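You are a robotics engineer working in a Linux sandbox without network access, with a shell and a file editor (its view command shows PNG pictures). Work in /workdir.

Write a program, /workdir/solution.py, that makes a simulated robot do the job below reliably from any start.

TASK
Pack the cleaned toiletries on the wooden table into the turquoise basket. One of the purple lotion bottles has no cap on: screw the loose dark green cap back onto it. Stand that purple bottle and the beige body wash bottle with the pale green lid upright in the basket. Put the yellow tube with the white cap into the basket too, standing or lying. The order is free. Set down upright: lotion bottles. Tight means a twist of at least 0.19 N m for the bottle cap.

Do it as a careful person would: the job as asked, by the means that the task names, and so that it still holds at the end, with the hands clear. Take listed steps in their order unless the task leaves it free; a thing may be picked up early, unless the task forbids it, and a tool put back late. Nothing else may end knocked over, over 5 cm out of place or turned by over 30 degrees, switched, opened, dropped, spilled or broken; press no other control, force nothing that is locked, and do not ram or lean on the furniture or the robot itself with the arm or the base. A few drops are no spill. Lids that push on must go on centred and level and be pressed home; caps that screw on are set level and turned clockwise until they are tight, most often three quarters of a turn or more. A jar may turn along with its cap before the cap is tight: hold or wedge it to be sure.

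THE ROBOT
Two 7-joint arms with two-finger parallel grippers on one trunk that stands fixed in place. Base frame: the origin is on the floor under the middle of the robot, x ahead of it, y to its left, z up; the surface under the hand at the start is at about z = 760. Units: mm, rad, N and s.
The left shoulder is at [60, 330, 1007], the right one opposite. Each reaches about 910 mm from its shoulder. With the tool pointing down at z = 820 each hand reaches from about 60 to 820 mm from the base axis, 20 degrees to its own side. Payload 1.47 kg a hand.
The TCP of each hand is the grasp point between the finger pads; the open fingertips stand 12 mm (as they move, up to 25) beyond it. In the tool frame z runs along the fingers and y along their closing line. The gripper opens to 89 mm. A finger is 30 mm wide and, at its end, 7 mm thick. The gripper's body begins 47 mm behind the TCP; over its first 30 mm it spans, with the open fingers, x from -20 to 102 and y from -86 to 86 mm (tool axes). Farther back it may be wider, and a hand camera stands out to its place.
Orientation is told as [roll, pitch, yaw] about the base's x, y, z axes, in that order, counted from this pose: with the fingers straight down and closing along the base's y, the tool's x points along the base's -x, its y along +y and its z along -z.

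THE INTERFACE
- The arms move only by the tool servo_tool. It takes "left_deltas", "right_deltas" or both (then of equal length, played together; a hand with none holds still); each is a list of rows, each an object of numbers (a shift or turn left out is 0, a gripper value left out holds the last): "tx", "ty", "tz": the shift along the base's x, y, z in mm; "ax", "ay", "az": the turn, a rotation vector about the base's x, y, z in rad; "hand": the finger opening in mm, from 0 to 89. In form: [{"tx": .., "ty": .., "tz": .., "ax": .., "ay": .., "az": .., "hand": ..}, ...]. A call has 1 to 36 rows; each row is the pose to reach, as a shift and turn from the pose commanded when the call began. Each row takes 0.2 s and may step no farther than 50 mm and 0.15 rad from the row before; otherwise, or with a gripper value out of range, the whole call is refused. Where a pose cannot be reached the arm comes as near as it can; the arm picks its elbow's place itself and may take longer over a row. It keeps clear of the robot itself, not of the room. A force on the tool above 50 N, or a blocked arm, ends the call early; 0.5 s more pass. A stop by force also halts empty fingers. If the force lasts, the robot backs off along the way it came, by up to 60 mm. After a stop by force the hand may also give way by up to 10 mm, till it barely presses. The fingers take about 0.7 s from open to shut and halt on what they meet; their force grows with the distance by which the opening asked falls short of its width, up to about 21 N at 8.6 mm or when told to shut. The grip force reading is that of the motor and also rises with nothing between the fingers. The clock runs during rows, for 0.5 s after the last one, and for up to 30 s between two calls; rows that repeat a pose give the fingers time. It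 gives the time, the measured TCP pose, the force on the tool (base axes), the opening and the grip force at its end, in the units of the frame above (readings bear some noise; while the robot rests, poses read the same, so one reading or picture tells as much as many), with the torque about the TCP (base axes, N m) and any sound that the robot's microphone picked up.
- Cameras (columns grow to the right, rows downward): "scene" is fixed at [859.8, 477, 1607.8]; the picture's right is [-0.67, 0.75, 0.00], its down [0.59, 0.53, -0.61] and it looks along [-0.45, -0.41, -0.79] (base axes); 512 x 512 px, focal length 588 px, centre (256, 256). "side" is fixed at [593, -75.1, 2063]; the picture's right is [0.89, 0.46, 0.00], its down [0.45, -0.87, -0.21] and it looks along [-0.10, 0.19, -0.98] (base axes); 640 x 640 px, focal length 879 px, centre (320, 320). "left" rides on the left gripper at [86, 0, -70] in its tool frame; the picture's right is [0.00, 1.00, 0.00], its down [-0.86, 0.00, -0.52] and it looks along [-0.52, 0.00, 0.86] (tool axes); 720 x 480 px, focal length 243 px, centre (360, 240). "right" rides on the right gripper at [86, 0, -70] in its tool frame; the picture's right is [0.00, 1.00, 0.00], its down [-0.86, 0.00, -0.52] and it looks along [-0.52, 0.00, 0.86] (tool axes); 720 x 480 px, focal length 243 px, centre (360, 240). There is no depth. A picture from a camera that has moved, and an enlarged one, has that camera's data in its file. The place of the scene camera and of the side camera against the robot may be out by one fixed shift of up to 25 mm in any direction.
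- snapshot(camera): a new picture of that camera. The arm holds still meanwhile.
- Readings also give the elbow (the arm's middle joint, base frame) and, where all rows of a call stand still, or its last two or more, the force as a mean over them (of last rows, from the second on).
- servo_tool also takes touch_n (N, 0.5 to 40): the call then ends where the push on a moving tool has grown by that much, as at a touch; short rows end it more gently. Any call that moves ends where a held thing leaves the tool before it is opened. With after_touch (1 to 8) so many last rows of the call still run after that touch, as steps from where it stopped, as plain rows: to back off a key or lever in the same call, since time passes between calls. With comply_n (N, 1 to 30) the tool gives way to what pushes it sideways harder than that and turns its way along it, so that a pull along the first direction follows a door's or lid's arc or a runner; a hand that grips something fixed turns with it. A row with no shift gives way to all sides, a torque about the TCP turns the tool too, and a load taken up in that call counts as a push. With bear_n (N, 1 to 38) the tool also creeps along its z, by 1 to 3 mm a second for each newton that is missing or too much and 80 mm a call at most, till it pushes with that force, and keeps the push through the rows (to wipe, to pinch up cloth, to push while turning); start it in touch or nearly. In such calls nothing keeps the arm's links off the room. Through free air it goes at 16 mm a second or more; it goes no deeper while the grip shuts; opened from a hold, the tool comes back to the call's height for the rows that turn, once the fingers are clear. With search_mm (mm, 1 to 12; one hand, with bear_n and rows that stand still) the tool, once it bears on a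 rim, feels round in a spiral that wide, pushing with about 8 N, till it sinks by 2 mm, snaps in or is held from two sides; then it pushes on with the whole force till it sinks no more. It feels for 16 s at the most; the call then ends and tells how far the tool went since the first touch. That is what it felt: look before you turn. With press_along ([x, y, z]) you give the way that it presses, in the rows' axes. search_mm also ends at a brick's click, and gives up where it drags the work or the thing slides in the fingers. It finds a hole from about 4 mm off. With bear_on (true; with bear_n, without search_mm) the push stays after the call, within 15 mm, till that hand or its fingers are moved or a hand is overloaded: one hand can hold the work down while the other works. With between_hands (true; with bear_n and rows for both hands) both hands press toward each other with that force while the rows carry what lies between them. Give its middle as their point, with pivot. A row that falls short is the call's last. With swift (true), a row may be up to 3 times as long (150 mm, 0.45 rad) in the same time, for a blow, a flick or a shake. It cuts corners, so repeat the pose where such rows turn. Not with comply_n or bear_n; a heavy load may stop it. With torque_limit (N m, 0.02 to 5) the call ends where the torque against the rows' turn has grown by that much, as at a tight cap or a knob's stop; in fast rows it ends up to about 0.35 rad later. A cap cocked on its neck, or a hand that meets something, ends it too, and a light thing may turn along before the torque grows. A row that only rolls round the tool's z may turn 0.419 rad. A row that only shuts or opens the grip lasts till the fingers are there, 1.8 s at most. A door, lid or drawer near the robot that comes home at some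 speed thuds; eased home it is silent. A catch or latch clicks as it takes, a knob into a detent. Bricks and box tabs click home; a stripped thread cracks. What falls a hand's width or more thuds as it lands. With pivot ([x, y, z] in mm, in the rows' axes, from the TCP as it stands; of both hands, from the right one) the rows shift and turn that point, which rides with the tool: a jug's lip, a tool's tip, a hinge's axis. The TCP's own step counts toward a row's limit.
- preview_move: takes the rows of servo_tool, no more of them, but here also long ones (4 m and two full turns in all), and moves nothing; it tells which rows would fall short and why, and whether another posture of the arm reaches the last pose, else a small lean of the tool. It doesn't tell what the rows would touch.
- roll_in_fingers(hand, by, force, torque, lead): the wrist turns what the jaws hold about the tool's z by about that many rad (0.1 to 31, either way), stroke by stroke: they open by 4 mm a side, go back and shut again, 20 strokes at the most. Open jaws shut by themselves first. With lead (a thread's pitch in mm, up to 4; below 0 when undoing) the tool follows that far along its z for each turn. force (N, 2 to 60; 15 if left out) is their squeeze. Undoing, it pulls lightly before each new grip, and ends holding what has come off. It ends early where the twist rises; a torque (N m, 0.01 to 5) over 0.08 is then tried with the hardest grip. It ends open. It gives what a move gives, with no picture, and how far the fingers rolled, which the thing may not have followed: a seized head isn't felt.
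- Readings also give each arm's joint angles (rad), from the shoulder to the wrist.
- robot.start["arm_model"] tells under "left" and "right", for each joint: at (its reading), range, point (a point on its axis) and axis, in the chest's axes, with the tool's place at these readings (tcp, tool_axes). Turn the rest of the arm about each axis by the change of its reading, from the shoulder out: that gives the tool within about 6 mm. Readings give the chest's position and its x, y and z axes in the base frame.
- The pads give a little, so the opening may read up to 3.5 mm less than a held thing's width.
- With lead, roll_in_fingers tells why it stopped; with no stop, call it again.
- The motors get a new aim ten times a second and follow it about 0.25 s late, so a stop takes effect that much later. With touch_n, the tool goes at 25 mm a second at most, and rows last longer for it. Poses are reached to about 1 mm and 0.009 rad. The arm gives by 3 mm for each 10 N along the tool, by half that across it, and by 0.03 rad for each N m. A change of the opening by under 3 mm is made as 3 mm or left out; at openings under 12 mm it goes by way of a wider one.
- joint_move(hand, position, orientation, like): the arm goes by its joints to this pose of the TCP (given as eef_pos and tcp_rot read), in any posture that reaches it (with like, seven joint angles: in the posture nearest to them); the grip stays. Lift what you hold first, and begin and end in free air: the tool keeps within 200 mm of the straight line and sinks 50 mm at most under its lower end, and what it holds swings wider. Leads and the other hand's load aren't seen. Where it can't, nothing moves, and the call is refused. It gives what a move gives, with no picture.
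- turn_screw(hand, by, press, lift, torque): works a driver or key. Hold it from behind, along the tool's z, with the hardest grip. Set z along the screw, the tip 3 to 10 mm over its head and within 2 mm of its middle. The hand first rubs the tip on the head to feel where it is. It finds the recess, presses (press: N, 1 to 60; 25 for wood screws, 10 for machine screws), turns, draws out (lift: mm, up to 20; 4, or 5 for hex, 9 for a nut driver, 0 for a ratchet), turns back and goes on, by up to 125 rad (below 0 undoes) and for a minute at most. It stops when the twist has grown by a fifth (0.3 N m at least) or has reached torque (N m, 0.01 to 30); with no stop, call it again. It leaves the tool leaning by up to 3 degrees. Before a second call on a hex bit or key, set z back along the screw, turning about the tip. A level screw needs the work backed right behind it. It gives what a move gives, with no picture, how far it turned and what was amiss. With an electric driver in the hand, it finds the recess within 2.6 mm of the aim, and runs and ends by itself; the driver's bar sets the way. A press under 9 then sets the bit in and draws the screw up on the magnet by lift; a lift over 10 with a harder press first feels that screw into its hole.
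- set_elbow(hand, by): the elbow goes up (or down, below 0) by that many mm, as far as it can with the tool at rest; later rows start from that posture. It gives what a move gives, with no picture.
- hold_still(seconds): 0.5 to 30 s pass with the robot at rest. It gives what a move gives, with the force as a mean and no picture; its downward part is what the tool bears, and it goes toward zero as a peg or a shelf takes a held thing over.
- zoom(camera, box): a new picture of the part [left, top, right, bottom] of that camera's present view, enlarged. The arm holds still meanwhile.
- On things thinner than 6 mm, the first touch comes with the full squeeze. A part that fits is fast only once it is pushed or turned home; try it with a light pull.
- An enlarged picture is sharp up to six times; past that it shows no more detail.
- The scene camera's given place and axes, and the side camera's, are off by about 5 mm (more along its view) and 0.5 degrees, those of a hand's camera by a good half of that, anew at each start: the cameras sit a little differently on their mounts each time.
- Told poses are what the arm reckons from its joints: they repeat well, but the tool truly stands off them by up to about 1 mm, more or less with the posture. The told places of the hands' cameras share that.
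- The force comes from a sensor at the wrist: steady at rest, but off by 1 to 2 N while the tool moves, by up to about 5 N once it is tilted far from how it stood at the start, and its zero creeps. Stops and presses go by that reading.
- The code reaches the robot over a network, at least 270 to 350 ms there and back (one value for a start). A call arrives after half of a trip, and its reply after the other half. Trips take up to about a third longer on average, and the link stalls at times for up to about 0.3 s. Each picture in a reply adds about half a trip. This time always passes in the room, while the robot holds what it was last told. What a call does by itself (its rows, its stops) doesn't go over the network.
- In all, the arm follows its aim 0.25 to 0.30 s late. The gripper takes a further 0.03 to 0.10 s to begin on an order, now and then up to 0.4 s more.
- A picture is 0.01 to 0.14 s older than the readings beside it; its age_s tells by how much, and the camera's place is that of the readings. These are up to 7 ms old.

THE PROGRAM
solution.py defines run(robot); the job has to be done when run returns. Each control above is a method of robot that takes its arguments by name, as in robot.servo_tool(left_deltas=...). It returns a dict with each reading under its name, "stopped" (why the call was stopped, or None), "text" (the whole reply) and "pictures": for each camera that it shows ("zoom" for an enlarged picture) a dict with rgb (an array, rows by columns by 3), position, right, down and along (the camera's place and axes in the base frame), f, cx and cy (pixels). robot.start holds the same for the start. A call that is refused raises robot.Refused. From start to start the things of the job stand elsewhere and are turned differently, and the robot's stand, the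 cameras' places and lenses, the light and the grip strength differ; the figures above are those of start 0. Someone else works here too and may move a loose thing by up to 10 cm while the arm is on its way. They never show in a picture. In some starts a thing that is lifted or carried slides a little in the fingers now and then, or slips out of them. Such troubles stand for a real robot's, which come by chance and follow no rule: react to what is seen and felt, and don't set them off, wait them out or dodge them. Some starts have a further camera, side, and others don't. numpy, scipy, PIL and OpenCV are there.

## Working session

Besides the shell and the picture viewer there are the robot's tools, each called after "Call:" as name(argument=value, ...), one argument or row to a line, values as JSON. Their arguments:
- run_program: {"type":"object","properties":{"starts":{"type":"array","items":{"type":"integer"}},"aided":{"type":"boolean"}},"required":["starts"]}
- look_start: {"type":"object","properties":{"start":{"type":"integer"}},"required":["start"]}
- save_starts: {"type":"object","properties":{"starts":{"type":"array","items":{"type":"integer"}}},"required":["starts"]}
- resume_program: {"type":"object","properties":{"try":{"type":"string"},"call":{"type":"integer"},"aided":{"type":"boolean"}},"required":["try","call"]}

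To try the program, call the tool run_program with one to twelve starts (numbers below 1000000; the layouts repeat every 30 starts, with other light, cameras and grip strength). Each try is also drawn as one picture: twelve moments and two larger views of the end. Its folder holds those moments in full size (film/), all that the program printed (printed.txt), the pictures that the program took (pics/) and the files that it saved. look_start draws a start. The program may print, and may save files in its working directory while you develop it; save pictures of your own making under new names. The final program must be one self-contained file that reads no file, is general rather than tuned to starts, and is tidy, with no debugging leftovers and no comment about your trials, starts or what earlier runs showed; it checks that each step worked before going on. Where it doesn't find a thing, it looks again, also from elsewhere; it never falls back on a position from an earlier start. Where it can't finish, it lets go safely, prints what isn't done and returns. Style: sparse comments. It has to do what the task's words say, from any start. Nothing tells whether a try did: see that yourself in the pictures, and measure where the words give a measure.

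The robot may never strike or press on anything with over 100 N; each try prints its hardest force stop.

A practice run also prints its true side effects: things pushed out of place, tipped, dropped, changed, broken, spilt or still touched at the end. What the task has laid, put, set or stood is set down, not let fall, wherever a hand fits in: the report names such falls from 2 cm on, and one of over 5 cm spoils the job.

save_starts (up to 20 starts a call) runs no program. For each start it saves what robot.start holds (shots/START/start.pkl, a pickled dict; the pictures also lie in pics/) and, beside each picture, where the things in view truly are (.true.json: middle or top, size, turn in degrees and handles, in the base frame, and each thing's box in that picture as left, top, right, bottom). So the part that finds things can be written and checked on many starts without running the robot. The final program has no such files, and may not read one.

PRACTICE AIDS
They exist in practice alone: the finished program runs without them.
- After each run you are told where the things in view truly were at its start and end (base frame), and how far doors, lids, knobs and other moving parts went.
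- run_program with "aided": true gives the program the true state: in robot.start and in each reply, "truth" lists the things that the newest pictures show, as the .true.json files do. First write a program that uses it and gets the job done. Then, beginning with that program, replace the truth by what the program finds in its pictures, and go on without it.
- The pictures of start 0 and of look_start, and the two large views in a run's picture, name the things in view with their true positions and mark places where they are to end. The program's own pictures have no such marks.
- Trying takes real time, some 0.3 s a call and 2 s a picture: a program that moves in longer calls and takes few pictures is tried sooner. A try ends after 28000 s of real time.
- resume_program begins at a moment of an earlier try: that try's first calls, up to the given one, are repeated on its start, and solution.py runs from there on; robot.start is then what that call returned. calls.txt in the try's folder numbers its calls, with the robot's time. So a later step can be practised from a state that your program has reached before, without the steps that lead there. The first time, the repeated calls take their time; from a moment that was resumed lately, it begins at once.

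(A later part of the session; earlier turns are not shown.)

```bash
cd /workdir && wc -l src/*.py dev/hook.py && cat src/p1_base.py src/p2_vision.py
```

```text
  204 src/p1_base.py
  297 src/p2_vision.py
  403 src/p3_plan.py
  557 src/p4_act.py
   76 dev/hook.py
 1537 total
"""Caps the open lotion bottle and packs it, the body wash and the tube into the basket.

Units are mm, rad and N, in the base frame. A thing's place is (x, y, z, yaw). A tool pose is
(x, y, z, heading, tilt): the jaws close level, the camera is on the side of the heading, and
a positive tilt swings the fingers out toward the heading.
"""
import re
from collections import Counter, namedtuple
from contextlib import suppress
from itertools import product

import cv2
import numpy as np
from scipy import ndimage
from scipy.spatial.transform import Rotation

TABLE = 760.0
TALLEST = 195.0
HANDS = ('left', 'right')
SIDE = {'left': 1, 'right': -1}
rad = np.radians


# ---------------------------------------------------------------- geometry

def rot_z(angle):
    c, s = np.cos(angle), np.sin(angle)
    o = np.zeros_like(c)
    return np.stack([c, -s, o, s, c, o, o, o, o + 1], -1).reshape(np.shape(angle) + (3, 3))


def rot_y(angle):
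    c, s = np.cos(angle), np.sin(angle)
    o = np.zeros_like(c)
    return np.stack([c, o, s, o, o + 1, o, -s, o, c], -1).reshape(np.shape(angle) + (3, 3))


def wrap(angle, period=2 * np.pi):
    return (angle + period / 2) % period - period / 2


def tool_axes(pose):
    return (rot_z(pose[..., 3]) @ rot_y(-pose[..., 4])) * [1, -1, -1]


def from_tool(pose, points):
    return pose[..., None, :3] + points @ np.swapaxes(tool_axes(pose), -1, -2)


def from_place(place, points):
    return place[..., None, :3] + points @ np.swapaxes(rot_z(place[..., 3]), -1, -2)


def raised(pose, by):
    out = np.array(pose, float) + np.zeros(np.shape(by) + (1,))
    out[..., 2] += by
    return out


# ---------------------------------------------------------------- the arms

SHOULDER = {hand: np.array([60.0, 330 * SIDE[hand], 1007]) for hand in HANDS}
JOINT_SIGN = {'left': np.array([-1, 1, -1, 1, -1, 1, -1]), 'right': np.ones(7)}
JOINT_MIN = np.array([-3.054, -2.024, -3.054, -0.05, -3.054, -1.658, -3.054])
JOINT_MAX = np.array([3.054, 2.059, 3.054, 3.159, 3.054, 3.106, 3.054])
UPPER_ARM = np.array([52.5, 0, 293])
FOREARM = np.array([-77.5, 0, 342.5])
WRIST = np.array([-76, 0, 246.8])
L1, L2 = np.linalg.norm(UPPER_ARM), np.linalg.norm(FOREARM)


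def azimuth(hand, pose):
    return np.arctan2(pose[..., 1] - SHOULDER[hand][1], pose[..., 0] - SHOULDER[hand][0])


def twist(hand, pose):
    """How far the wrist is turned from its middle."""
    return wrap(pose[..., 3] - azimuth(hand, pose))


def reach_left(hand, pose):
    """By how many mm the arm could stretch farther at this pose."""
    along = tool_axes(pose)[..., 2]
    offset = SHOULDER[hand] - pose[..., :3] + WRIST[2] * along
    axial = (offset * along).sum(-1)
    across = np.linalg.norm(offset - axial[..., None] * along, axis=-1)
    return L1 + L2 - np.hypot(axial, across + WRIST[0])


def postures(hand, pose):
    """The joint angles that reach a pose, sampled over the last joint."""
    q7 = np.linspace(-3.04, 3.04, 153)
    r6 = (tool_axes(pose) * [-1, -1, 1]) @ rot_z(-q7)
    wrist = pose[:3] - r6 @ WRIST - SHOULDER[hand]
    span = np.linalg.norm(wrist, axis=-1)
    bend = (span ** 2 - L1 ** 2 - L2 ** 2) / (2 * L1 * L2)
    q7, r6, wrist, span, bend = (v[abs(bend) < 1] for v in (q7, r6, wrist, span, bend))
    q4 = np.arccos(bend) + np.arctan2(UPPER_ARM[0], UPPER_ARM[2]) - np.arctan2(FOREARM[0], FOREARM[2])
    folded = rot_y(q4) @ FOREARM + UPPER_ARM
    lean = np.arctan2(folded[:, 0], folded[:, 2])
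    ray = wrist / span[:, None]
    axial = (ray * r6[:, :, 1]).sum(-1)
    across = r6[:, :, 1] - axial[:, None] * ray
    size = np.linalg.norm(across, axis=-1) + 1e-9
    across /= size[:, None]
    swivel = -axial / np.tan(q4 - lean) / size
    found = []
    for side in (1, -1):
        out = swivel[:, None] * across + side * np.sqrt(np.clip(1 - swivel ** 2, 0, 1))[:, None] * np.cross(ray, across)
        r3 = np.stack([out, np.cross(ray, out), ray], -1) @ rot_y(-lean)
        rest = (r3 @ rot_y(q4)).transpose(0, 2, 1) @ r6
        q5 = np.arctan2(-rest[:, 0, 1], rest[:, 1, 1])
        q6 = wrap(np.arctan2(-rest[:, 2, 0], rest[:, 2, 2]) - 0.7) + 0.7
        for flip in (1, -1):
            q1 = np.arctan2(flip * r3[:, 1, 2], flip * r3[:, 0, 2])
            q2 = flip * np.arccos(np.clip(r3[:, 2, 2], -1, 1))
            q3 = np.arctan2(flip * r3[:, 2, 1], -flip * r3[:, 2, 0])
            q = np.stack([q1, q2, q3, q4, q5, q6, q7], -1)[abs(swivel) < 1] * JOINT_SIGN[hand]
            found.append(q[((q > JOINT_MIN) & (q < JOINT_MAX)).all(-1)])
    return np.concatenate(found)


def easy_posture(hand, pose):
    """The posture with the elbow up and the joints off their limits, or None."""
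    q = postures(hand, pose)
    if not len(q):
        return None
    strain = np.clip(0.5 - np.minimum(q - JOINT_MIN, JOINT_MAX - q), 0, 1)
    return q[np.argmin(q[:, 2] ** 2 + 0.4 * q[:, 4] ** 2 + 12 * (strain ** 2).sum(1))]


def arm_balls(hand, joints):
    """Balls (x, y, z, radius) that cover the arm from the shoulder to the wrist."""
    q = np.asarray(joints) * JOINT_SIGN[hand]
    r3 = rot_z(q[0]) @ rot_y(q[1]) @ rot_z(q[2])
    r4 = r3 @ rot_y(q[3])
    elbow = SHOULDER[hand] + r3 @ UPPER_ARM
    wrist = elbow + r4 @ FOREARM
    upper = [(*c, 68) for c in np.linspace(SHOULDER[hand], elbow, 6)]
    return np.array(upper + [(*(wrist - back * r4[:, 2]), 58) for back in range(0, 350, 45)])


def fingertip(opening):
    return np.interp(opening, [40, 60, 75, 89], [24.5, 21, 17.3, 12])


def hand_balls(opening):
    """Balls (x, y, z, radius) in the tool frame that cover the gripper and its camera."""
    tip, half = fingertip(opening), opening / 2
    knuckle = [np.interp(opening, [0, 40, 60, 89], v) for v in ([44, 62, 70, 79], [-45, -54, -60, -73])]
    finger = [(x, half + 3.5, tip - back, 3.5) for x in (-12.5, 0, 12.5) for back in (3.5, 14, 25, 36)]
    finger += [(0, half + 7, tip - back, 7.5) for back in (18, 30)]
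    finger += [(0, y, z, 10) for y, z in np.linspace([half + 12, tip - 46], knuckle, 4)]
    finger += [(0, knuckle[0] - 14, knuckle[1] - 16, 14), (0, 22, -88, 31), (0, 14, -120, 38), (0, 14, -160, 40)]
    finger += [(x, y, -59, 12) for x in (-12, 12) for y in (13, 40)]
    finger += [(-47, 10, z, 13) for z in (-94, -111)]
    middle = [(94, 0, -84, 23), (65, 0, -107, 14), (0, 0, -210, 48), (0, 0, -255, 52)]
    return np.array(finger + [(x, -y, z, r) for x, y, z, r in finger] + middle)


def hand_at(pose, opening):
    balls = hand_balls(opening)
    return from_tool(pose, balls[:, :3]), balls[:, 3]


# ---------------------------------------------------------------- the things

def solid(squareness, rings):
    """Surface points of a solid given by rings of (height, half length, half width)."""
    t = np.linspace(0, 2 * np.pi, 24, endpoint=False)
    unit = np.stack([np.cos(t), np.sin(t)], -1)
    unit = np.sign(unit) * abs(unit) ** (2 / squareness)
    return np.concatenate([np.c_[unit * (a, b), np.full(len(t), z)] for z, a, b in rings])


def laid(points, middle, height, slope=0.0):
    """The points of a standing solid, laid on its flat side with its top toward +x."""
    return (points[:, [2, 0, 1]] - [middle, 0, 0]) @ rot_y(-slope).T + [0, 0, height]


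# parts: (colour, points), drawn in this order; posts: (x, half length, half width, corner, top)
Shape = namedtuple('Shape', 'parts posts period')
FLASK = solid(3.2, [(0, 29.5, 18.5), (131, 30.5, 19), (138, 27, 18.5), (144, 14, 13)])
NECK = solid(2, [(144, 12, 12), (160, 12, 12)])
CAP = solid(2, [(0, 16, 16), (30, 16, 16)])
WASH = solid(2.4, [(0, 31, 16.5), (25, 35.5, 19.5), (55, 37, 19.5), (85, 35.5, 18.5), (115, 31, 18)])
LID = solid(2.4, [(115, 31, 18), (144, 23.5, 15.5)])
TUBE = solid(2, [(0, 7, 2), (8, 15, 7), (20, 19, 10), (50, 21, 14), (90, 20.5, 17), (113.5, 18.5, 17.5)])
TUBE_CAP = solid(2, [(113.5, 18, 18), (135.5, 18, 18)])
SHAPES = {
    'basket': Shape([('turquoise', solid(8, [(0, 107, 68), (72, 131, 92), (79, 131, 92)]))], [], np.pi),
    'open': Shape([('purple', FLASK), ('purple', NECK)], [(0, 30.5, 19, 9, 142), (0, 12, 12, 12, 160)], np.pi),
    'capped': Shape([('purple', FLASK), ('green', CAP + [0, 0, 145])],
                    [(0, 30.5, 19, 9, 142), (0, 16, 16, 16, 175)], np.pi),
    'cap': Shape([('green', CAP)], [(0, 16, 16, 16, 30)], 0),
    'wash': Shape([('beige', WASH), ('green', LID)], [(0, 37.7, 20, 18, 115), (0, 29, 17.5, 16, 144)], np.pi),
    'tube': Shape([('yellow', laid(TUBE, 62.5, 14, rad(5))), ('white', laid(TUBE_CAP, 62.5, 14, rad(5)))],
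                  [(-6, 56.5, 21, 19, 24), (25, 48, 20, 6, 38)], 2 * np.pi),
}
AXIS_LYING = 19.0
for stood, middle, half in (('open', 80, 31), ('capped', 88, 31), ('wash', 72, 38)):
    SHAPES[stood + ' lying'] = Shape([(colour, laid(points, middle, AXIS_LYING)) for colour, points in SHAPES[stood].parts],
                                     [(0, middle, half, 12, 40)], 2 * np.pi)
RIM, BASKET_FLOOR = 80.0, 4.0
# ---------------------------------------------------------------- seeing

# Colours as (log R/G, log B/G, log brightness) less those of the table: share, mean, spread, correlations.
COLOURS = [
    ('wood', 2.5, (0.00, -0.01, -0.01), (0.022, 0.055, 0.12), (-0.55, -0.07, 0.16)),
    ('wood', 0.8, (-0.06, 0.19, 0.19), (0.044, 0.099, 0.19), (-0.89, -0.63, 0.61)),
    ('wood', 0.4, (-0.03, 0.05, -0.35), (0.038, 0.081, 0.22), (-0.56, 0.25, 0.07)),
    ('white', 1.0, (-0.29, 0.49, 0.50), (0.026, 0.041, 0.24), (-0.50, -0.16, 0.32)),
    ('yellow', 0.5, (-0.20, 0.08, 0.10), (0.022, 0.060, 0.22), (-0.35, -0.11, 0.45)),
    ('yellow', 0.5, (-0.24, 0.32, 0.47), (0.026, 0.112, 0.22), (-0.82, -0.66, 0.83)),
    ('purple', 0.6, (0.35, 1.18, -0.81), (0.056, 0.098, 0.20), (0.47, -0.25, 0.42)),
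    ('purple', 0.3, (0.08, 1.00, -0.55), (0.112, 0.149, 0.27), (0.85, -0.57, -0.52)),
    ('purple', 0.4, (0.22, 0.82, -0.95), (0.105, 0.234, 0.35), (0.76, -0.50, -0.30)),
    ('turquoise', 1.0, (-1.04, 0.63, 0.15), (0.107, 0.035, 0.26), (-0.49, 0.68, -0.35)),
    ('turquoise', 1.0, (-0.76, 0.58, -0.04), (0.168, 0.051, 0.26), (-0.57, 0.39, 0.19)),
    ('green', 0.5, (-0.40, 0.41, -0.41), (0.045, 0.034, 0.16), (0.53, 0.68, 0.60)),
    ('green', 0.4, (-0.29, 0.23, -1.06), (0.092, 0.111, 0.31), (-0.75, -0.40, 0.69)),
    ('green', 0.5, (-0.37, 0.37, 0.38), (0.022, 0.028, 0.16), (0.00, 0.24, 0.25)),
    ('green', 0.3, (-0.36, 0.33, -0.11), (0.032, 0.035, 0.18), (-0.45, -0.04, 0.36)),
    ('beige', 0.6, (-0.12, 0.31, -0.12), (0.037, 0.061, 0.24), (-0.75, -0.47, 0.61)),
    ('other', 0.5, (-0.11, -0.43, -0.19), (0.021, 0.080, 0.18), (-0.32, -0.36, 0.41)),
    ('other', 0.3, (0.06, 0.03, -0.49), (0.019, 0.056, 0.11), (-0.38, -0.14, 0.28)),
    ('other', 0.6, (-0.45, 0.60, 0.05), (0.050, 0.040, 0.35), (-0.60, 0.00, 0.00)),
    ('other', 0.5, (0.02, 0.38, -0.01), (0.104, 0.080, 0.32), (-0.84, -0.86, 0.85)),
]
AKIN = {'yellow': 'white', 'beige': 'green'}
CELL = 4
GRID = np.stack(np.meshgrid(np.arange(120.0, 1160, CELL), np.arange(-700.0, 800, CELL), TABLE, indexing='ij'), -1)[:, :, 0]
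WOOD_HUE = np.array([0.29, -0.55])
TONE_AXES = [np.linspace(-1.5, 0.7, 221), np.linspace(-0.8, 1.6, 121), np.linspace(-2.2, 1.2, 52)]


def colour_tables():
    """For each colour, the chance that a tone is of that colour."""
    tones = np.stack(np.meshgrid(*TONE_AXES, indexing='ij'), -1).reshape(-1, 3).astype(np.float32)
    density = {'other': 0.25}
    for name, share, mean, spread, (a, b, c) in COLOURS:
        cov = np.array([[1, a, b], [a, 1, c], [b, c, 1]]) * np.outer(spread, spread)
        d = tones - mean
        peak = share / np.sqrt(np.linalg.det(2 * np.pi * cov))
        density[name] = density.get(name, 0) + peak * np.exp(-0.5 * ((d @ np.linalg.inv(cov)) * d).sum(1))
    total = sum(density.values())
    return {name: (value / total).astype(np.float32) for name, value in density.items()}


def box_corners(low, high):
    return np.stack(np.meshgrid(*zip(low, high)), -1).reshape(-1, 3).astype(float)


def swollen(points, by):
    return (points[:, None] + box_corners([-by] * 3, [by] * 3)).reshape(-1, 3)


class View:
    """A picture of a hand camera, sorted into colours, with the robot itself left out."""

    def __init__(self, picture, eye, tool):
        self.eye, self.tool = eye, tool
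        self.told = np.array(picture['position'], float)
        self.axes = np.array([picture[key] for key in ('right', 'down', 'along')], float)
        self.focal, self.centre = picture['f'], np.array([picture['cx'], picture['cy']]) - 0.5
        logs = np.log(cv2.GaussianBlur(picture['rgb'].astype(np.float32), (0, 0), 0.8) + 4)
        tone = np.stack([logs[..., 0] - logs[..., 1], logs[..., 2] - logs[..., 1], logs.mean(-1)], -1)
        self.brightness = tone[..., 2].copy()
        self.usable = np.ones(tone.shape[:2], np.uint8)
        tone -= eye.wood_tone(self.sample(tone, GRID[70:180:2, 75:300:2]).reshape(-1, 3))
        cells = [np.clip(np.rint((tone[..., k] - axis[0]) / (axis[1] - axis[0])), 0, len(axis) - 1).astype(int)
                 for k, axis in enumerate(TONE_AXES)]
        self.tone = np.ravel_multi_index(cells, [len(axis) for axis in TONE_AXES]).astype(np.int32)
        self.maps = {}

    def project(self, points):
        local = (points - self.told) @ self.axes.T - self.eye.offset
        return self.centre + self.focal * local[..., :2] / np.maximum(local[..., 2:], 1), local[..., 2]

    def sample(self, image, points):
        """The image's values where these points show; zero outside of it."""
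        pixels, depth = self.project(points)
        pixels = np.where(depth[..., None] > 15, np.clip(pixels, -9, 9999), -9).astype(np.float32)
        return cv2.remap(image, pixels, None, cv2.INTER_LINEAR)

    def outline(self, points):
        pixels, depth = self.project(points)
        return cv2.convexHull(np.rint(pixels * 16).astype(np.int32))[:, 0] if depth.min() > 15 else None

    def paint(self, image, points, value):
        outline = self.outline(points)
        if outline is not None:
            cv2.fillConvexPoly(image, outline, value, shift=4)

    def hide_fingers(self, opening):
        tip, half = fingertip(opening), opening / 2
        pad = box_corners((-18, half - 3, tip - 44), (17, half + 12, tip + 2))
        link = box_corners((-16, half - 1, tip - 56), (12, half + 25, tip - 34))
        knuckle = box_corners((-16, 40, -75), (14, 62 + 0.35 * opening, -58))
        body = box_corners((-25, 0, -60), (25, 54, -45))
        for part in (pad, np.r_[link, knuckle], body):
            for side in (1, -1):
                self.paint(self.usable, from_tool(self.tool, part * [1, side, 1]), 0)

    def chance(self, colour):
        return self.eye.tables[colour][self.tone] * self.usable

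    def evidence(self, colour):
        """+1 where the colour shows, -1 on bare table, a little less than 0 on what may stand in front."""
        if colour not in self.maps:
            own = self.chance(colour) + (0.6 * self.chance(AKIN[colour]) if colour in AKIN else 0)
            own, wood = (cv2.GaussianBlur(part, (0, 0), 1.3) for part in (own, self.chance('wood')))
            rest = 0.25 * (1 - own - wood)
            self.maps[colour] = self.usable * (own - wood - 0.15 * rest) / (own + wood + rest)
        return self.maps[colour]

    def stencil(self, parts, halo=()):
        """The window that holds these solids, which of them each pixel shows (from 1), and their full area."""
        outlines = [self.outline(points) for points in (*parts, *halo)]
        if any(outline is None for outline in outlines):
            return None
        every = np.concatenate(outlines)
        low, high = np.maximum(every.min(0) // 16, 0), np.minimum(every.max(0) // 16 + 2, self.usable.shape[::-1])
        if (high <= low).any():
            return None
        labels = np.zeros((high - low)[::-1], np.uint8)
        distance = [np.linalg.norm(points.mean(0) - self.told) for points in parts] + [np.inf] * len(halo)
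        for k in np.argsort(distance)[::-1]:
            cv2.fillConvexPoly(labels, outlines[k] - low * 16, int(k) + 1, shift=4)
        return np.s_[low[1]:high[1], low[0]:high[0]], labels, cv2.contourArea(outlines[-1]) / 256


class Eye:
    """What is known of one hand camera: the table's tone in it, and its offset from the told place."""

    def __init__(self, tables):
        self.tables, self.offset, self.tones = tables, np.zeros(3), []

    def wood_tone(self, tones):
        tones = tones[(abs(tones[:, :2] - WOOD_HUE) < [0.15, 0.22]).all(1)]
        if len(tones) > 400 or not self.tones:
            self.tones.append(np.median(tones, 0) if len(tones) else [*WOOD_HUE, 4.4])
        return np.median(self.tones, 0).astype(np.float32)

    def calibrate(self, views, opening):
        """Finds the offset from where the edges of the open fingers show."""
        tip, half = fingertip(opening), opening / 2
        edges = [((15, 1.5, 0), (15, 5.5, 0), (0, 0, 1)), ((11, 0, 0), (-13, 0, 0), (0, -1, 0)),
                 ((-15, 0, -3), (-15, 0, -28), (0, -1, 0)), ((15, 7, -2), (15, 7, -12), (0, 1, 0))]
        points = np.concatenate([np.linspace(a, b, 12) for a, b, _ in edges]) + [0, half, tip]
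        outward = np.repeat([way for _, _, way in edges], 12, axis=0) * 0.9
        inside, outside = (np.stack([p, p * [1, -1, 1]]) for p in (points - outward, points + outward))

        def contrast(offset):
            self.offset = offset
            return sum(np.clip(view.sample(view.brightness, from_tool(view.tool, outside))
                               - view.sample(view.brightness, from_tool(view.tool, inside)), -1, 1).sum()
                       for view in views)

        coarse = np.stack(np.meshgrid(*[np.arange(-6, 7, 1.5)] * 3), -1).reshape(-1, 3)
        self.offset = climb(contrast, max(coarse, key=contrast), np.eye(3), 0.1)


def climb(score, start, steps, finest):
    """Pattern search for the highest score."""
    best, value, scale = np.array(start, float), score(start), 1.0
    for _ in range(80):
        before = value
        for step in steps:
            for trial in (best + scale * step, best - scale * step):
                gained = score(trial)
                if gained > value:
                    best, value = trial, gained
                    break
        if value == before:
            scale /= 2
            if scale < finest:
                break
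    return best


def overlap(views, shape, place):
    """How much the pictures speak for the shape at this place."""
    parts = [from_place(place, points) for _, points in shape.parts]
    total = 0.0
    for view in views:
        stencil = view.stencil(parts)
        if stencil:
            window, labels, _ = stencil
            for k, (colour, _) in enumerate(shape.parts):
                total += view.evidence(colour)[window].sum(where=labels == k + 1)
    return total


def refine(views, shape, place, step=6.0, finest=0.3):
    turn = step / abs(shape.parts[0][1][:, 0]).max()
    steps = np.array([[step, 0, 0, 0], [0, step, 0, 0], [0, 0, 0, turn]])[:3 if shape.period else 2]
    return climb(lambda trial: overlap(views, shape, trial), place, steps, finest / step)


def likeness(views, shape, place):
    """About 1 if the shape is there, 0 or less if it is not; and how many whole views that rests on."""
    parts = [from_place(place, points) for _, points in shape.parts]
    halo = swollen(np.concatenate(parts), 8)
    total, weight, seen = np.zeros(len(parts)), np.zeros(len(parts)), 0.0
    for view in views:
        stencil = view.stencil(parts, [halo])
        if not stencil:
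            continue
        window, labels, area = stencil
        usable = view.usable[window] > 0
        share = (usable & (labels > 0)).sum() / max(area, 1)
        around = usable & (labels > len(parts))
        seen += share
        for k, (colour, _) in enumerate(shape.parts):
            inside, evidence = usable & (labels == k + 1), view.evidence(colour)[window]
            if inside.sum() > 12 and around.any():
                total[k] += share * (evidence[inside].mean() - np.maximum(evidence[around], 0).mean())
                weight[k] += share
    return (total / np.maximum(weight, 0.3)).mean(), seen


def exposure(view, shape, place):
    """What share of the shape's outline is in the picture, and what share of that is bare table."""
    stencil = view.stencil([from_place(place, np.concatenate([points for _, points in shape.parts]))])
    if not stencil:
        return 0.0, 0.0
    window, labels, area = stencil
    inside = (labels > 0) & (view.usable[window] > 0)
    core = ndimage.binary_erosion(inside, iterations=2)
    return inside.sum() / max(area, 1), view.chance('wood')[window].sum(where=core) / max(core.sum(), 1)


def has_cap(views, place):
    above = raised(place[:3], np.arange(150, 186, 5))[None]
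    green = sum(view.sample(view.chance('green'), above) for view in views)
    seen = sum(view.sample(view.usable.astype(np.float32), above) for view in views)
    return (green / np.maximum(seen, 1)).max() > 0.6


def search(views, shape, region, spots=4):
    """The likeliest places of the shape in a region of the grid, best first, each with its likeness."""
    colour, points = shape.parts[0]
    heat = 0
    for height in np.percentile(points[:, 2], [25, 50, 75]):
        level = raised(GRID, height)
        votes = sum(view.sample(view.evidence(colour), level) for view in views)
        heat = heat + votes / (1 + sum(view.sample(view.usable.astype(np.float32), level) for view in views))
    heat = ndimage.gaussian_filter(heat, points[:, 1].max() / 2 / CELL)
    heat[~region] = -9
    peaks = np.argwhere(region & (heat == ndimage.maximum_filter(heat, 50 // CELL)))
    found = []
    for i, j in sorted(peaks, key=lambda at: -heat[tuple(at)])[:spots]:
        yaws = np.arange(0, shape.period + 0.01, rad(46))
        rough = [refine(views, shape, np.r_[GRID[i, j], yaw], 12, 5) for yaw in yaws]
        place = refine(views, shape, max(rough, key=lambda place: overlap(views, shape, place)), 2.4)
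        found.append((likeness(views, shape, place)[0], place))
    return sorted(found, key=lambda item: -item[0])


def table_top(views):
    """The cells of the grid that lie on the table: the rectangle that holds the most bare wood."""
    wood = sum(view.sample(view.chance('wood'), GRID) for view in views)
    seen = sum(view.sample(view.usable.astype(np.float32), GRID) for view in views)
    gain = (wood - 0.35 * seen) / (seen + 1)

    def inside(sides):
        x, y = np.moveaxis((GRID - [650, 0, 0]) @ rot_z(sides[4]), -1, 0)[:2]
        return (x > sides[0]) & (x < sides[1]) & (y > sides[2]) & (y < sides[3])

    steps = np.diag([96, 96, 96, 96, 0.03])
    return inside(climb(lambda sides: gain.sum(where=inside(sides)), np.array([-200, 200, -300, 300, 0]), steps, 0.03))


def around(place, radius):
    return np.hypot(GRID[..., 0] - place[0], GRID[..., 1] - place[1]) < radius


def footprints(solids):
    covered = np.zeros(GRID.shape[:2], np.uint8)
    for points in solids:
        cv2.fillConvexPoly(covered, cv2.convexHull(np.rint((points - GRID[0, 0])[:, 1::-1] / CELL).astype(np.int32)), 1)
    return covered > 0


def clutter_heights(views, table, known):
    """How high unknown things may stand on each cell: up to where some view saw bare table past it."""
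    levels = [0, 20, 35, 50, 65, 85, 110]
    free, taken = np.zeros((len(levels),) + table.shape, bool), np.zeros(table.shape, bool)
    for view in views:
        wood = view.chance('wood')
        strange = view.usable - wood
        for points in known:
            view.paint(strange, swollen(points, 5), 0)
        taken |= view.sample(strange, GRID) > 0.5
        for k, level in enumerate(levels):
            free[k] |= view.sample(wood, raised(GRID, level)) > 0.8
    region = ndimage.binary_erosion(table, iterations=3) & ~footprints(known)
    taken = ndimage.binary_opening(taken & region & ~free[0], iterations=2)
    heights = np.where(free.any(0), np.take(levels, free.argmax(0)), TALLEST) * taken
    return ndimage.grey_closing(heights, 3)
```

```bash
cd /workdir && cat src/p3_plan.py
```

```text
# ---------------------------------------------------------------- planning

Thing = namedtuple('Thing', 'kind place')
# take, hold: the tool pose in the thing's frame before and after the jaws shut; dragged: it stays low
Grasp = namedtuple('Grasp', 'take hold width opening dragged cost')
Pick = namedtuple('Pick', 'hand grasp pose column cost')
Plan = namedtuple('Plan', 'pick place path retreat cost')
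RELEASE = 11.0
# by how much a thing may slide down in the fingers without the opening telling
SAG = {'open': 40.0, 'capped': 40.0, 'wash': 40.0, 'tube': 20.0, 'cap': 16.0}
HOLDER, CAPPER = HANDS
HOLD_HEIGHT, HOLD_OPENING = 102.0, 68.0


def points_of(kind):
    return np.concatenate([points for _, points in SHAPES[kind].parts])


def hull_of(kind):
    return points_of(kind)[::2]


def combined(a, b):
    return np.hypot(np.maximum(a, 0), np.maximum(b, 0)) + np.minimum(np.maximum(a, b), 0)


def box_gap(x, y, a, b, corner):
    return combined(abs(x) - a + corner, abs(y) - b + corner) - corner


def thing_gap(kind, place, points):
    """The points' distance from a thing, taken as solid down to the table."""
    x, y, z = np.moveaxis(((points - place[..., None, :3]) @ rot_z(place[..., 3])).astype(np.float32), -1, 0)
    if kind == 'basket':
        outside = box_gap(x, y, 131, 92, 28)
        wall = 12 + 0.2 * np.clip(RIM - z, 0, RIM)
        return combined(np.maximum(outside, -wall - outside), z - RIM)
    return np.min([combined(box_gap(x - at, y, a, b, corner), z - top)
                   for at, a, b, corner, top in SHAPES[kind].posts], 0)


def pose_at(place, local):
    shift = (rot_z(place[..., 3]) @ local[..., :3, None])[..., 0]
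    heading = place[..., 3:] + local[..., 3:4]
    return np.concatenate([place[..., :3] + shift, heading, local[..., 4:] + 0 * heading], -1)


def place_under(pose, local):
    yaw = pose[3] - local[3]
    return np.r_[pose[:3] - rot_z(yaw) @ local[:3], yaw]


def local_pose(place, pose):
    return np.r_[(pose[:3] - place[:3]) @ rot_z(place[3]), pose[3] - place[3], pose[4]]


def load_points(kind, grasp):
    return (hull_of(kind) - grasp.hold[:3]) @ tool_axes(grasp.hold)


def penalty(value, least, plenty):
    return np.where(value < least, np.inf, 8 * (np.maximum(plenty - value, 0) / (plenty - least)) ** 2)


def seated(kind, along, heading, tilt, opening, lowest=0.0):
    """The lowest pose at which the open hand sits over this part of a thing without touching it."""
    back = 8 * np.sin(tilt)
    pose = np.array([along - back * np.cos(heading), -back * np.sin(heading), 0, heading, tilt])
    centres, radii = hand_at(pose, 40)
    pose[2] = max(lowest, (np.where(radii < 8, 3.5, 12) + radii - centres[:, 2]).max())
    centres, radii = hand_at(raised(pose, np.arange(0, 80.0)), opening)
    palm = hand_balls(opening)[:, 2] < -40
    clear = (thing_gap(kind, np.zeros(4), centres) - radii)[:, palm].min(1) > 9
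    return raised(pose, clear.argmax())


def grasps_of(kind):
    found = []
    if kind == 'cap':
        for heading, opening in product(rad(np.arange(0, 360, 30)), (58, 46)):
            pose = np.array([0, 0, 32, heading, 0])
            found.append(Grasp(pose, pose, 32, opening, False, 2 * (opening < 50)))
    elif kind != upright(kind):
        _, middle, half = SHAPES[kind].posts[0][:3]
        for (heading, sense), tilt, along in product(((0, 1), (np.pi, -1)), rad([-15, 0, 15, 30, 45, 60]), (0, 20, 40)):
            take = seated(kind, along, heading, -sense * tilt, 89)
            hold = np.array([AXIS_LYING - take[2], 0, middle + take[0], heading, sense * (np.pi / 2 - tilt)])
            cost = 6 * (tilt - 0.7) ** 2 + abs(along - 20) / 20
            found.append(Grasp(take, hold, 2 * half - 2, min(2 * half + 20, 89), False, cost))
    elif kind == 'tube':
        for heading, tilt in product((0, np.pi), rad(np.arange(-60, 61, 12))):
            for (along, cost), opening in product(((14, 0), (-2, 1), (30, 2), (-16, 3)), (66, 54)):
                pose = seated(kind, along, heading, tilt, opening)
                found.append(Grasp(pose, pose, 42, opening, False, cost + 2 * (opening < 60) + 2 * tilt ** 2))
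            for along, skew in product((-44, -30, 0, 42), rad([0, -12, 12, -24, 24])):
                take, hold = (seated(kind, along, heading + turn, tilt, 70) for turn in (skew, 0))
                found.append(Grasp(take, hold, 40, 58 + 45 * abs(skew), True, 6 + 40 * skew ** 2 + 2 * tilt ** 2))
    else:
        sides = [(0, 39, 0), (np.pi, 39, 0)] + [(turn, 61, 4) for turn in rad([90, 270]) if kind != 'wash']
        for (heading, width, cost), tilt, spare in product(sides, rad(np.arange(-45, 46, 15)), (26, 14)):
            pose = seated(kind, 0, heading, tilt, width + spare, 100)
            cost += 2 * (spare < 20) + 2 * tilt ** 2 + max(pose[2] - 110, 0) / 6
            found.append(Grasp(pose, pose, width, width + spare, False, cost))
    return found


def height_needed(pose, opening):
    centres, radii = hand_at(pose, opening)
    return TABLE + TALLEST + 70 - (centres[:, 2] - radii).min()


def way_up(hand, pose, opening):
    """Poses from this one up to free air, drawn in where the arm is too short to go straight up."""
    height = max(height_needed(pose, opening), 20)
    inward = -np.r_[np.cos(azimuth(hand, pose)), np.sin(azimuth(hand, pose)), 0, 0, 0]
    options = raised(pose, np.linspace(0, height, int(height / 12) + 2))[:, None] + np.arange(0, 240, 3)[:, None] * inward
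    fits = reach_left(hand, options) >= min(reach_left(hand, pose), 18) - 0.01
    return options[np.arange(len(options)), fits.argmax(1)]


def swept(plan, kind):
    """Balls that cover what the arm and its load pass through in a plan."""
    hand, grasp, pose = plan.pick[:3]
    balls = [arm_balls(hand, easy_posture(hand, pose))]
    for at in (pose, *plan.path[::4], plan.path[-1]):
        load = from_tool(at, load_points(kind, grasp)[::5])
        balls += [np.column_stack(hand_at(at, grasp.opening))[::2], np.c_[load, np.full(len(load), 6)]]
    balls = np.concatenate(balls)
    balls = balls[balls[:, 2] - balls[:, 3] < TABLE + TALLEST]
    return balls[:, :3], balls[:, 3]


def shift_between(old, new):
    """How far a thing has moved, with its turn counted at about half its length."""
    shape = SHAPES[old.kind]
    turn = wrap(new.place[3] - old.place[3], shape.period) if shape.period else 0
    return np.hypot(*(new.place - old.place)[:2]) + abs(turn) * shape.parts[0][1][:, 0].max() / 2


def spread(xs, ys, yaws, z):
    return np.stack(np.meshgrid(xs, ys, z, yaws, indexing='ij'), -1).reshape(-1, 4).astype(float)


class Scene:
    """Where everything is, and the motions that keep clear of it."""

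    def __init__(self):
        self.things = {}
        self.table = self.edge = self.clutter = self.heights = None
        self.least = 6.0
        self.busy_arm = ()
        self.grasps = {}

    def set_room(self, table, heights):
        self.table, self.heights = table, heights
        self.edge = ndimage.distance_transform_edt(table) * CELL
        layers = [(top, ndimage.distance_transform_edt(heights < top) * CELL - CELL)
                  for top in np.unique(heights[heights > 0])]
        self.clutter = np.array([np.min([np.full(table.shape, 300)] + [combined(flat, z - top) for top, flat in layers], 0)
                                 for z in range(0, 300, 6)], np.float32)

    @staticmethod
    def cells(points):
        index = np.rint((points[..., :2] - GRID[0, 0, :2]) / CELL).astype(int)
        return np.clip(index[..., 0], 0, GRID.shape[0] - 1), np.clip(index[..., 1], 0, GRID.shape[1] - 1)

    def gap(self, points, radii=0.0, without=()):
        """The least distance of each set of balls from everything on the table."""
        level = np.clip((points[..., 2] - TABLE) // 6, 0, len(self.clutter) - 1).astype(int)
        gaps = self.clutter[(level, *self.cells(points))]
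        for name, thing in self.things.items():
            if name not in without:
                gaps = np.minimum(gaps, thing_gap(thing.kind, thing.place, points))
        for ball in self.busy_arm:
            gaps = np.minimum(gaps, np.linalg.norm(points - ball[:3], axis=-1) - ball[3])
        return (gaps - radii).min(-1)

    def arm_gap(self, hand, pose, without):
        joints = easy_posture(hand, pose)
        if joints is None:
            return -np.inf
        balls = arm_balls(hand, joints)[3:]
        return min(self.gap(balls[:, :3], balls[:, 3], without), (balls[:, 2] - balls[:, 3]).min() - TABLE)

    def grasps_of(self, kind):
        if kind not in self.grasps:
            self.grasps[kind] = grasps_of(kind)
        return self.grasps[kind]

    def over_basket(self, places):
        if 'basket' not in self.things:
            return False
        basket = self.things['basket'].place
        x, y, _ = ((places[..., :3] - basket[:3]) @ rot_z(basket[3])).T
        return box_gap(x, y, 112, 73, 10) < 0

    def hand_cost(self, hand, poses, openings, without, most_twist=2.6):
        """How awkward or tight these poses are; infinite where the hand cannot be."""
        turned = abs(twist(hand, poses))
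        cost = penalty(reach_left(hand, poses), 3, 45) + np.where(turned > most_twist, np.inf, 0.35 * turned ** 2)
        some = np.isfinite(cost)
        if some.any():
            gaps = np.min([self.gap(*hand_at(poses[some], opening), without) for opening in openings], 0)
            cost[some] += penalty(gaps, self.least, self.least + 12)
        return cost

    def column(self, hand, pose, opening, without):
        """The way from a pose up to free air, or None if it is not clear."""
        way = way_up(hand, pose, opening)
        if reach_left(hand, way).min() < 0 or self.gap(*hand_at(way, opening), without).min() < min(self.least, 3):
            return None
        return way if min(self.arm_gap(hand, way[k], without) for k in (0, len(way) // 2, -1)) > self.least else None

    def carry(self, hand, start, end, kind, grasp, without):
        """The lowest way that takes a held thing from start to end, or None."""
        load = load_points(kind, grasp)
        turn = twist(hand, end) - twist(hand, start)
        length = np.hypot(*(end - start)[:2]) + 100 * abs(turn) + 150 * abs(end[4] - start[4])
        t = np.linspace(0, 1, int(length / 12) + 2)
        way = start + t[:, None] * (end - start)
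        way[:, 3] = azimuth(hand, way) + twist(hand, start) + t * turn
        way[:, 3] += start[3] - way[0, 3]

        def room(poses):
            held = from_tool(poses, load)
            gaps = np.minimum(self.gap(held, 0, without), self.gap(*hand_at(poses, grasp.width), without))
            return gaps, held[..., 2].min(-1) - TABLE

        ends = room(way[[0, -1]])[0] - 1
        needed = np.minimum(np.minimum(ends[0] + 0.1 * t * length, ends[1] + 0.1 * (1 - t) * length), self.least + 12)
        lifts = np.array([5.0]) if grasp.dragged else np.arange(20.0, 250, 14)
        gaps, above = room(raised(way[:, None], lifts))
        clear = (gaps >= needed[:, None]) & (above >= min(lifts[0] - 4, 11))
        if not clear.any(1).all():
            return None
        lift = ndimage.maximum_filter1d(lifts[clear.argmax(1)], 5, mode='nearest')
        lift = np.minimum(np.maximum.accumulate(lift), np.maximum.accumulate(lift[::-1])[::-1])
        for share in (1, 0.5) if self.least > 5 else (1, 0.5, 0):
            spare = 0 if grasp.dragged else share * SAG[kind] * np.where(lift > lifts[0], 1, 0.5)
            path = raised(way, lift + spare)
            if reach_left(hand, path).min() >= 3:
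                return path if min(self.arm_gap(hand, pose, without) for pose in path[::4]) >= self.least else None
        return None

    def picks(self, name, without=(), hands=HANDS, most=14):
        """The best ways for either hand to take a thing."""
        thing, found = self.things[name], []
        for hand in hands:
            options = []
            for grasp in self.grasps_of(thing.kind):
                pose = pose_at(thing.place, grasp.take)
                cost = self.hand_cost(hand, pose[None], (grasp.opening, grasp.width), (name, *without))[0]
                if np.isfinite(cost):
                    options.append(Pick(hand, grasp, pose, None, cost + grasp.cost))
            kept, count = set(), 0
            for pick in sorted(options, key=lambda pick: pick.cost):
                key = (*pick.grasp.take.round(1), pick.grasp.dragged)
                column = None if key in kept else self.column(hand, pick.pose, pick.grasp.opening, (name, *without))
                if column is not None:
                    found.append(pick._replace(column=column))
                    kept.add(key)
                    count += 1
                    if count == most:
                        break
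        return found

    def put_cost(self, name, hand, grasp, places, without=()):
        return self.hand_cost(hand, pose_at(places, grasp.hold), (grasp.width + RELEASE,), (name, *without))

    def transfer(self, name, picks, places, costs, without=(), tries=60):
        """The best pick and place, with the way between them, or None."""
        if not len(picks) or not len(places):
            return None
        kind, without = upright(self.things[name].kind), (name, *without)
        total = np.array([pick.cost + costs + self.put_cost(name, pick.hand, pick.grasp, places, without)
                          + 0.4 * abs(twist(pick.hand, pose_at(places, pick.grasp.hold)) - twist(pick.hand, pick.pose))
                          for pick in picks])
        for _ in range(tries):
            i, j = np.unravel_index(total.argmin(), total.shape)
            if not np.isfinite(total[i, j]):
                break
            pick, end = picks[i], pose_at(places[j], picks[i].grasp.hold)
            path = self.carry(pick.hand, pick.pose, end, kind, pick.grasp, without)
            retreat = None if path is None else self.column(pick.hand, end, pick.grasp.width + RELEASE, without)
            if retreat is not None:
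                return Plan(pick, places[j], path, retreat, total[i, j])
            near = np.hypot(*(places - places[j])[:, :2].T) < 25
            total[i, near & (abs(wrap(places[:, 3] - places[j, 3])) < 0.6)] = np.inf
            total[i] += 0.4
        return None

    def update(self, name, new):
        """Notes a thing's new place; what is in the basket goes along with it."""
        if name == 'basket' and name in self.things:
            old = self.things[name].place
            turn = wrap(new.place[3] - old[3], np.pi)
            for inner, (kind, place) in self.contents().items():
                self.things[inner] = Thing(kind, np.r_[new.place[:3] + rot_z(turn) @ (place - old)[:3], place[3] + turn])
        self.things[name] = new

    def contents(self):
        return {name: thing for name, thing in self.things.items() if name != 'basket' and self.over_basket(thing.place)}

    def floor_places(self, kind, step, turn, without):
        """Places on the basket's floor, and how clear each is of the walls and of what is packed."""
        basket = self.things['basket'].place
        local = spread(np.arange(-84, 85, step), np.arange(-48, 49, step),
                       np.arange(0, SHAPES[kind].period - 0.01, rad(turn)), BASKET_FLOOR)
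        places = np.c_[from_place(basket, local[:, :3]), local[:, 3] + basket[3]]
        gaps = self.gap(from_place(places, hull_of(kind)), 0, without)
        return places[gaps >= self.least - 1], gaps[gaps >= self.least - 1]

    def basket_places(self, name, later):
        """Places in the basket that leave room for so many more bottles, and their costs."""
        kind = upright(self.things[name].kind)
        places, gaps = self.floor_places(kind, 6, 15, (name,))
        costs = penalty(gaps, self.least - 1, 18)
        if later and len(places):
            slots, slot_gaps = self.floor_places('wash', 12, 30, (name,))
            reachable = np.max([reach_left(hand, raised(pose_at(slots, grasp.hold), 100))
                                for hand in HANDS for grasp in self.grasps_of('wash')[::2] if abs(grasp.hold[4]) < 0.6], 0)
            slots, slot_gaps = slots[reachable > 10], slot_gaps[reachable > 10]
            outlines = from_place(slots, hull_of('wash')[24:36]).reshape(-1, 3) * [1, 1, 0] + [0, 0, TABLE]
            beside, apart = (thing_gap(k, at, outlines).reshape(len(at), len(slots), -1).min(-1)
                             for k, at in ((kind, places), ('wash', slots)))
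            room = np.zeros(len(places))
            for margin in range(2, 21, 2):
                free = ((beside >= margin) & (slot_gaps >= margin)).astype(np.float32)
                if later > 1:
                    free = free * (free @ (apart >= margin + 8).astype(np.float32))
                room[free.any(1)] = margin
            costs = costs + 1.5 * penalty(room, self.least - 1, 20)
        return places[np.isfinite(costs)], costs[np.isfinite(costs)]

    def table_places(self, name, without=()):
        """Open places on the table, and their costs."""
        thing = self.things[name]
        kind = upright(thing.kind)
        places = spread(np.arange(330, 860, 30), np.arange(-330, 331, 30),
                        thing.place[3] + np.arange(0, SHAPES[kind].period - 0.01, rad(22.5)), TABLE)
        outlines = from_place(places, hull_of(kind)[::3])
        costs = (penalty(self.gap(outlines, 0, (name, *without)), 14, 50) / 2 + np.where(self.over_basket(places), np.inf, 0)
                 + penalty(self.edge[self.cells(outlines)].min(1), 30, 70) + 0.012 * np.hypot(*(places - thing.place)[:, :2].T))
        return places[np.isfinite(costs)], costs[np.isfinite(costs)]

    def packing_cost(self, name, places, later, without=()):
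        """How hard it is to pack the thing from each of these places."""
        targets, target_costs = self.basket_places(name, later)
        options = [((target_costs + self.put_cost(name, hand, grasp, targets, without)).min(initial=np.inf) + grasp.cost, hand, grasp)
                   for hand in HANDS for grasp in self.grasps_of(upright(self.things[name].kind))
                   if not grasp.dragged and grasp.opening > grasp.width + 20]
        best = np.full(len(places), np.inf)
        for cost, hand, grasp in sorted(options, key=lambda option: option[0])[:10]:
            poses = pose_at(places, grasp.take)
            lifted = penalty(reach_left(hand, raised(poses, 60)), 3, 30)
            best = np.minimum(best, cost + lifted + self.hand_cost(hand, poses, (grasp.opening,), (name, *without)))
        return best

    def holding(self, places, without=()):
        """The side grips that steady a bottle and leave the cap free for the other hand: their poses and costs."""
        found, without = [], ('bottle', *without)
        for heading in (0, np.pi):
            poses = pose_at(places, np.array([8 * np.cos(heading), 0, HOLD_HEIGHT, heading, rad(-70)]))
            aside = abs(wrap(twist(HOLDER, poses) - np.pi))
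            cost = self.hand_cost(HOLDER, poses, (HOLD_OPENING,), without, np.pi) + np.where(aside > 0.9, np.inf, 2 * aside ** 2)
            axis = poses[:, None, :3] - np.arange(0, 421, 60)[:, None] * tool_axes(poses)[:, None, :, 2] * [1, 1, 0.7]
            cost += penalty(self.gap(axis[:, 3:], 85, without), 0, 25)
            cost += penalty(np.hypot(*(poses[:, :3] - SHOULDER[HOLDER])[:, :2].T), 520, 620)
            if 'cap' in self.things and 'cap' not in without:
                cost += penalty(np.hypot(*(axis - self.things['cap'].place[:3])[..., :2].T).min(0), 125, 180)
            found.append((poses, cost))
        return found

    def hold(self, place):
        """The best side grip on the bottle at this place, or None."""
        for poses, (cost,) in sorted(self.holding(place[None]), key=lambda option: option[1][0]):
            column = self.column(HOLDER, poses[0], HOLD_OPENING, ('bottle',)) if np.isfinite(cost) else None
            if column is not None:
                local = local_pose(place, poses[0])
                return Pick(HOLDER, Grasp(local, local, 38, HOLD_OPENING, False, 0), poses[0], column, cost)
        return None

    def stations(self, without=()):
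        """Places on the table for capping the bottle, and their costs."""
        places, costs = self.table_places('bottle', without)
        costs = costs + 2 * self.capping_cost(places, without)
        best = [k for k in np.argsort(costs)[:40] if np.isfinite(costs[k]) and (without or self.hold(places[k]))]
        return places[best], costs[best]

    def capping_cost(self, places, without=()):
        """How hard it is to hold the bottle at these places and to screw its cap on."""
        above = pose_at(places, np.array([0, 0, 250, 0, 0]))
        sweep = self.gap(above[:, None, :3], 100, ('bottle', 'cap', *without))
        holding = np.min([cost for _, cost in self.holding(places, without)], 0)
        return holding + penalty(reach_left(CAPPER, above), 12, 70) + penalty(sweep, 0, 20) + penalty(places[:, 1], -230, -100)


def other(hand):
    return HANDS[hand == 'left']


def upright(kind):
    return kind.removesuffix(' lying')
```

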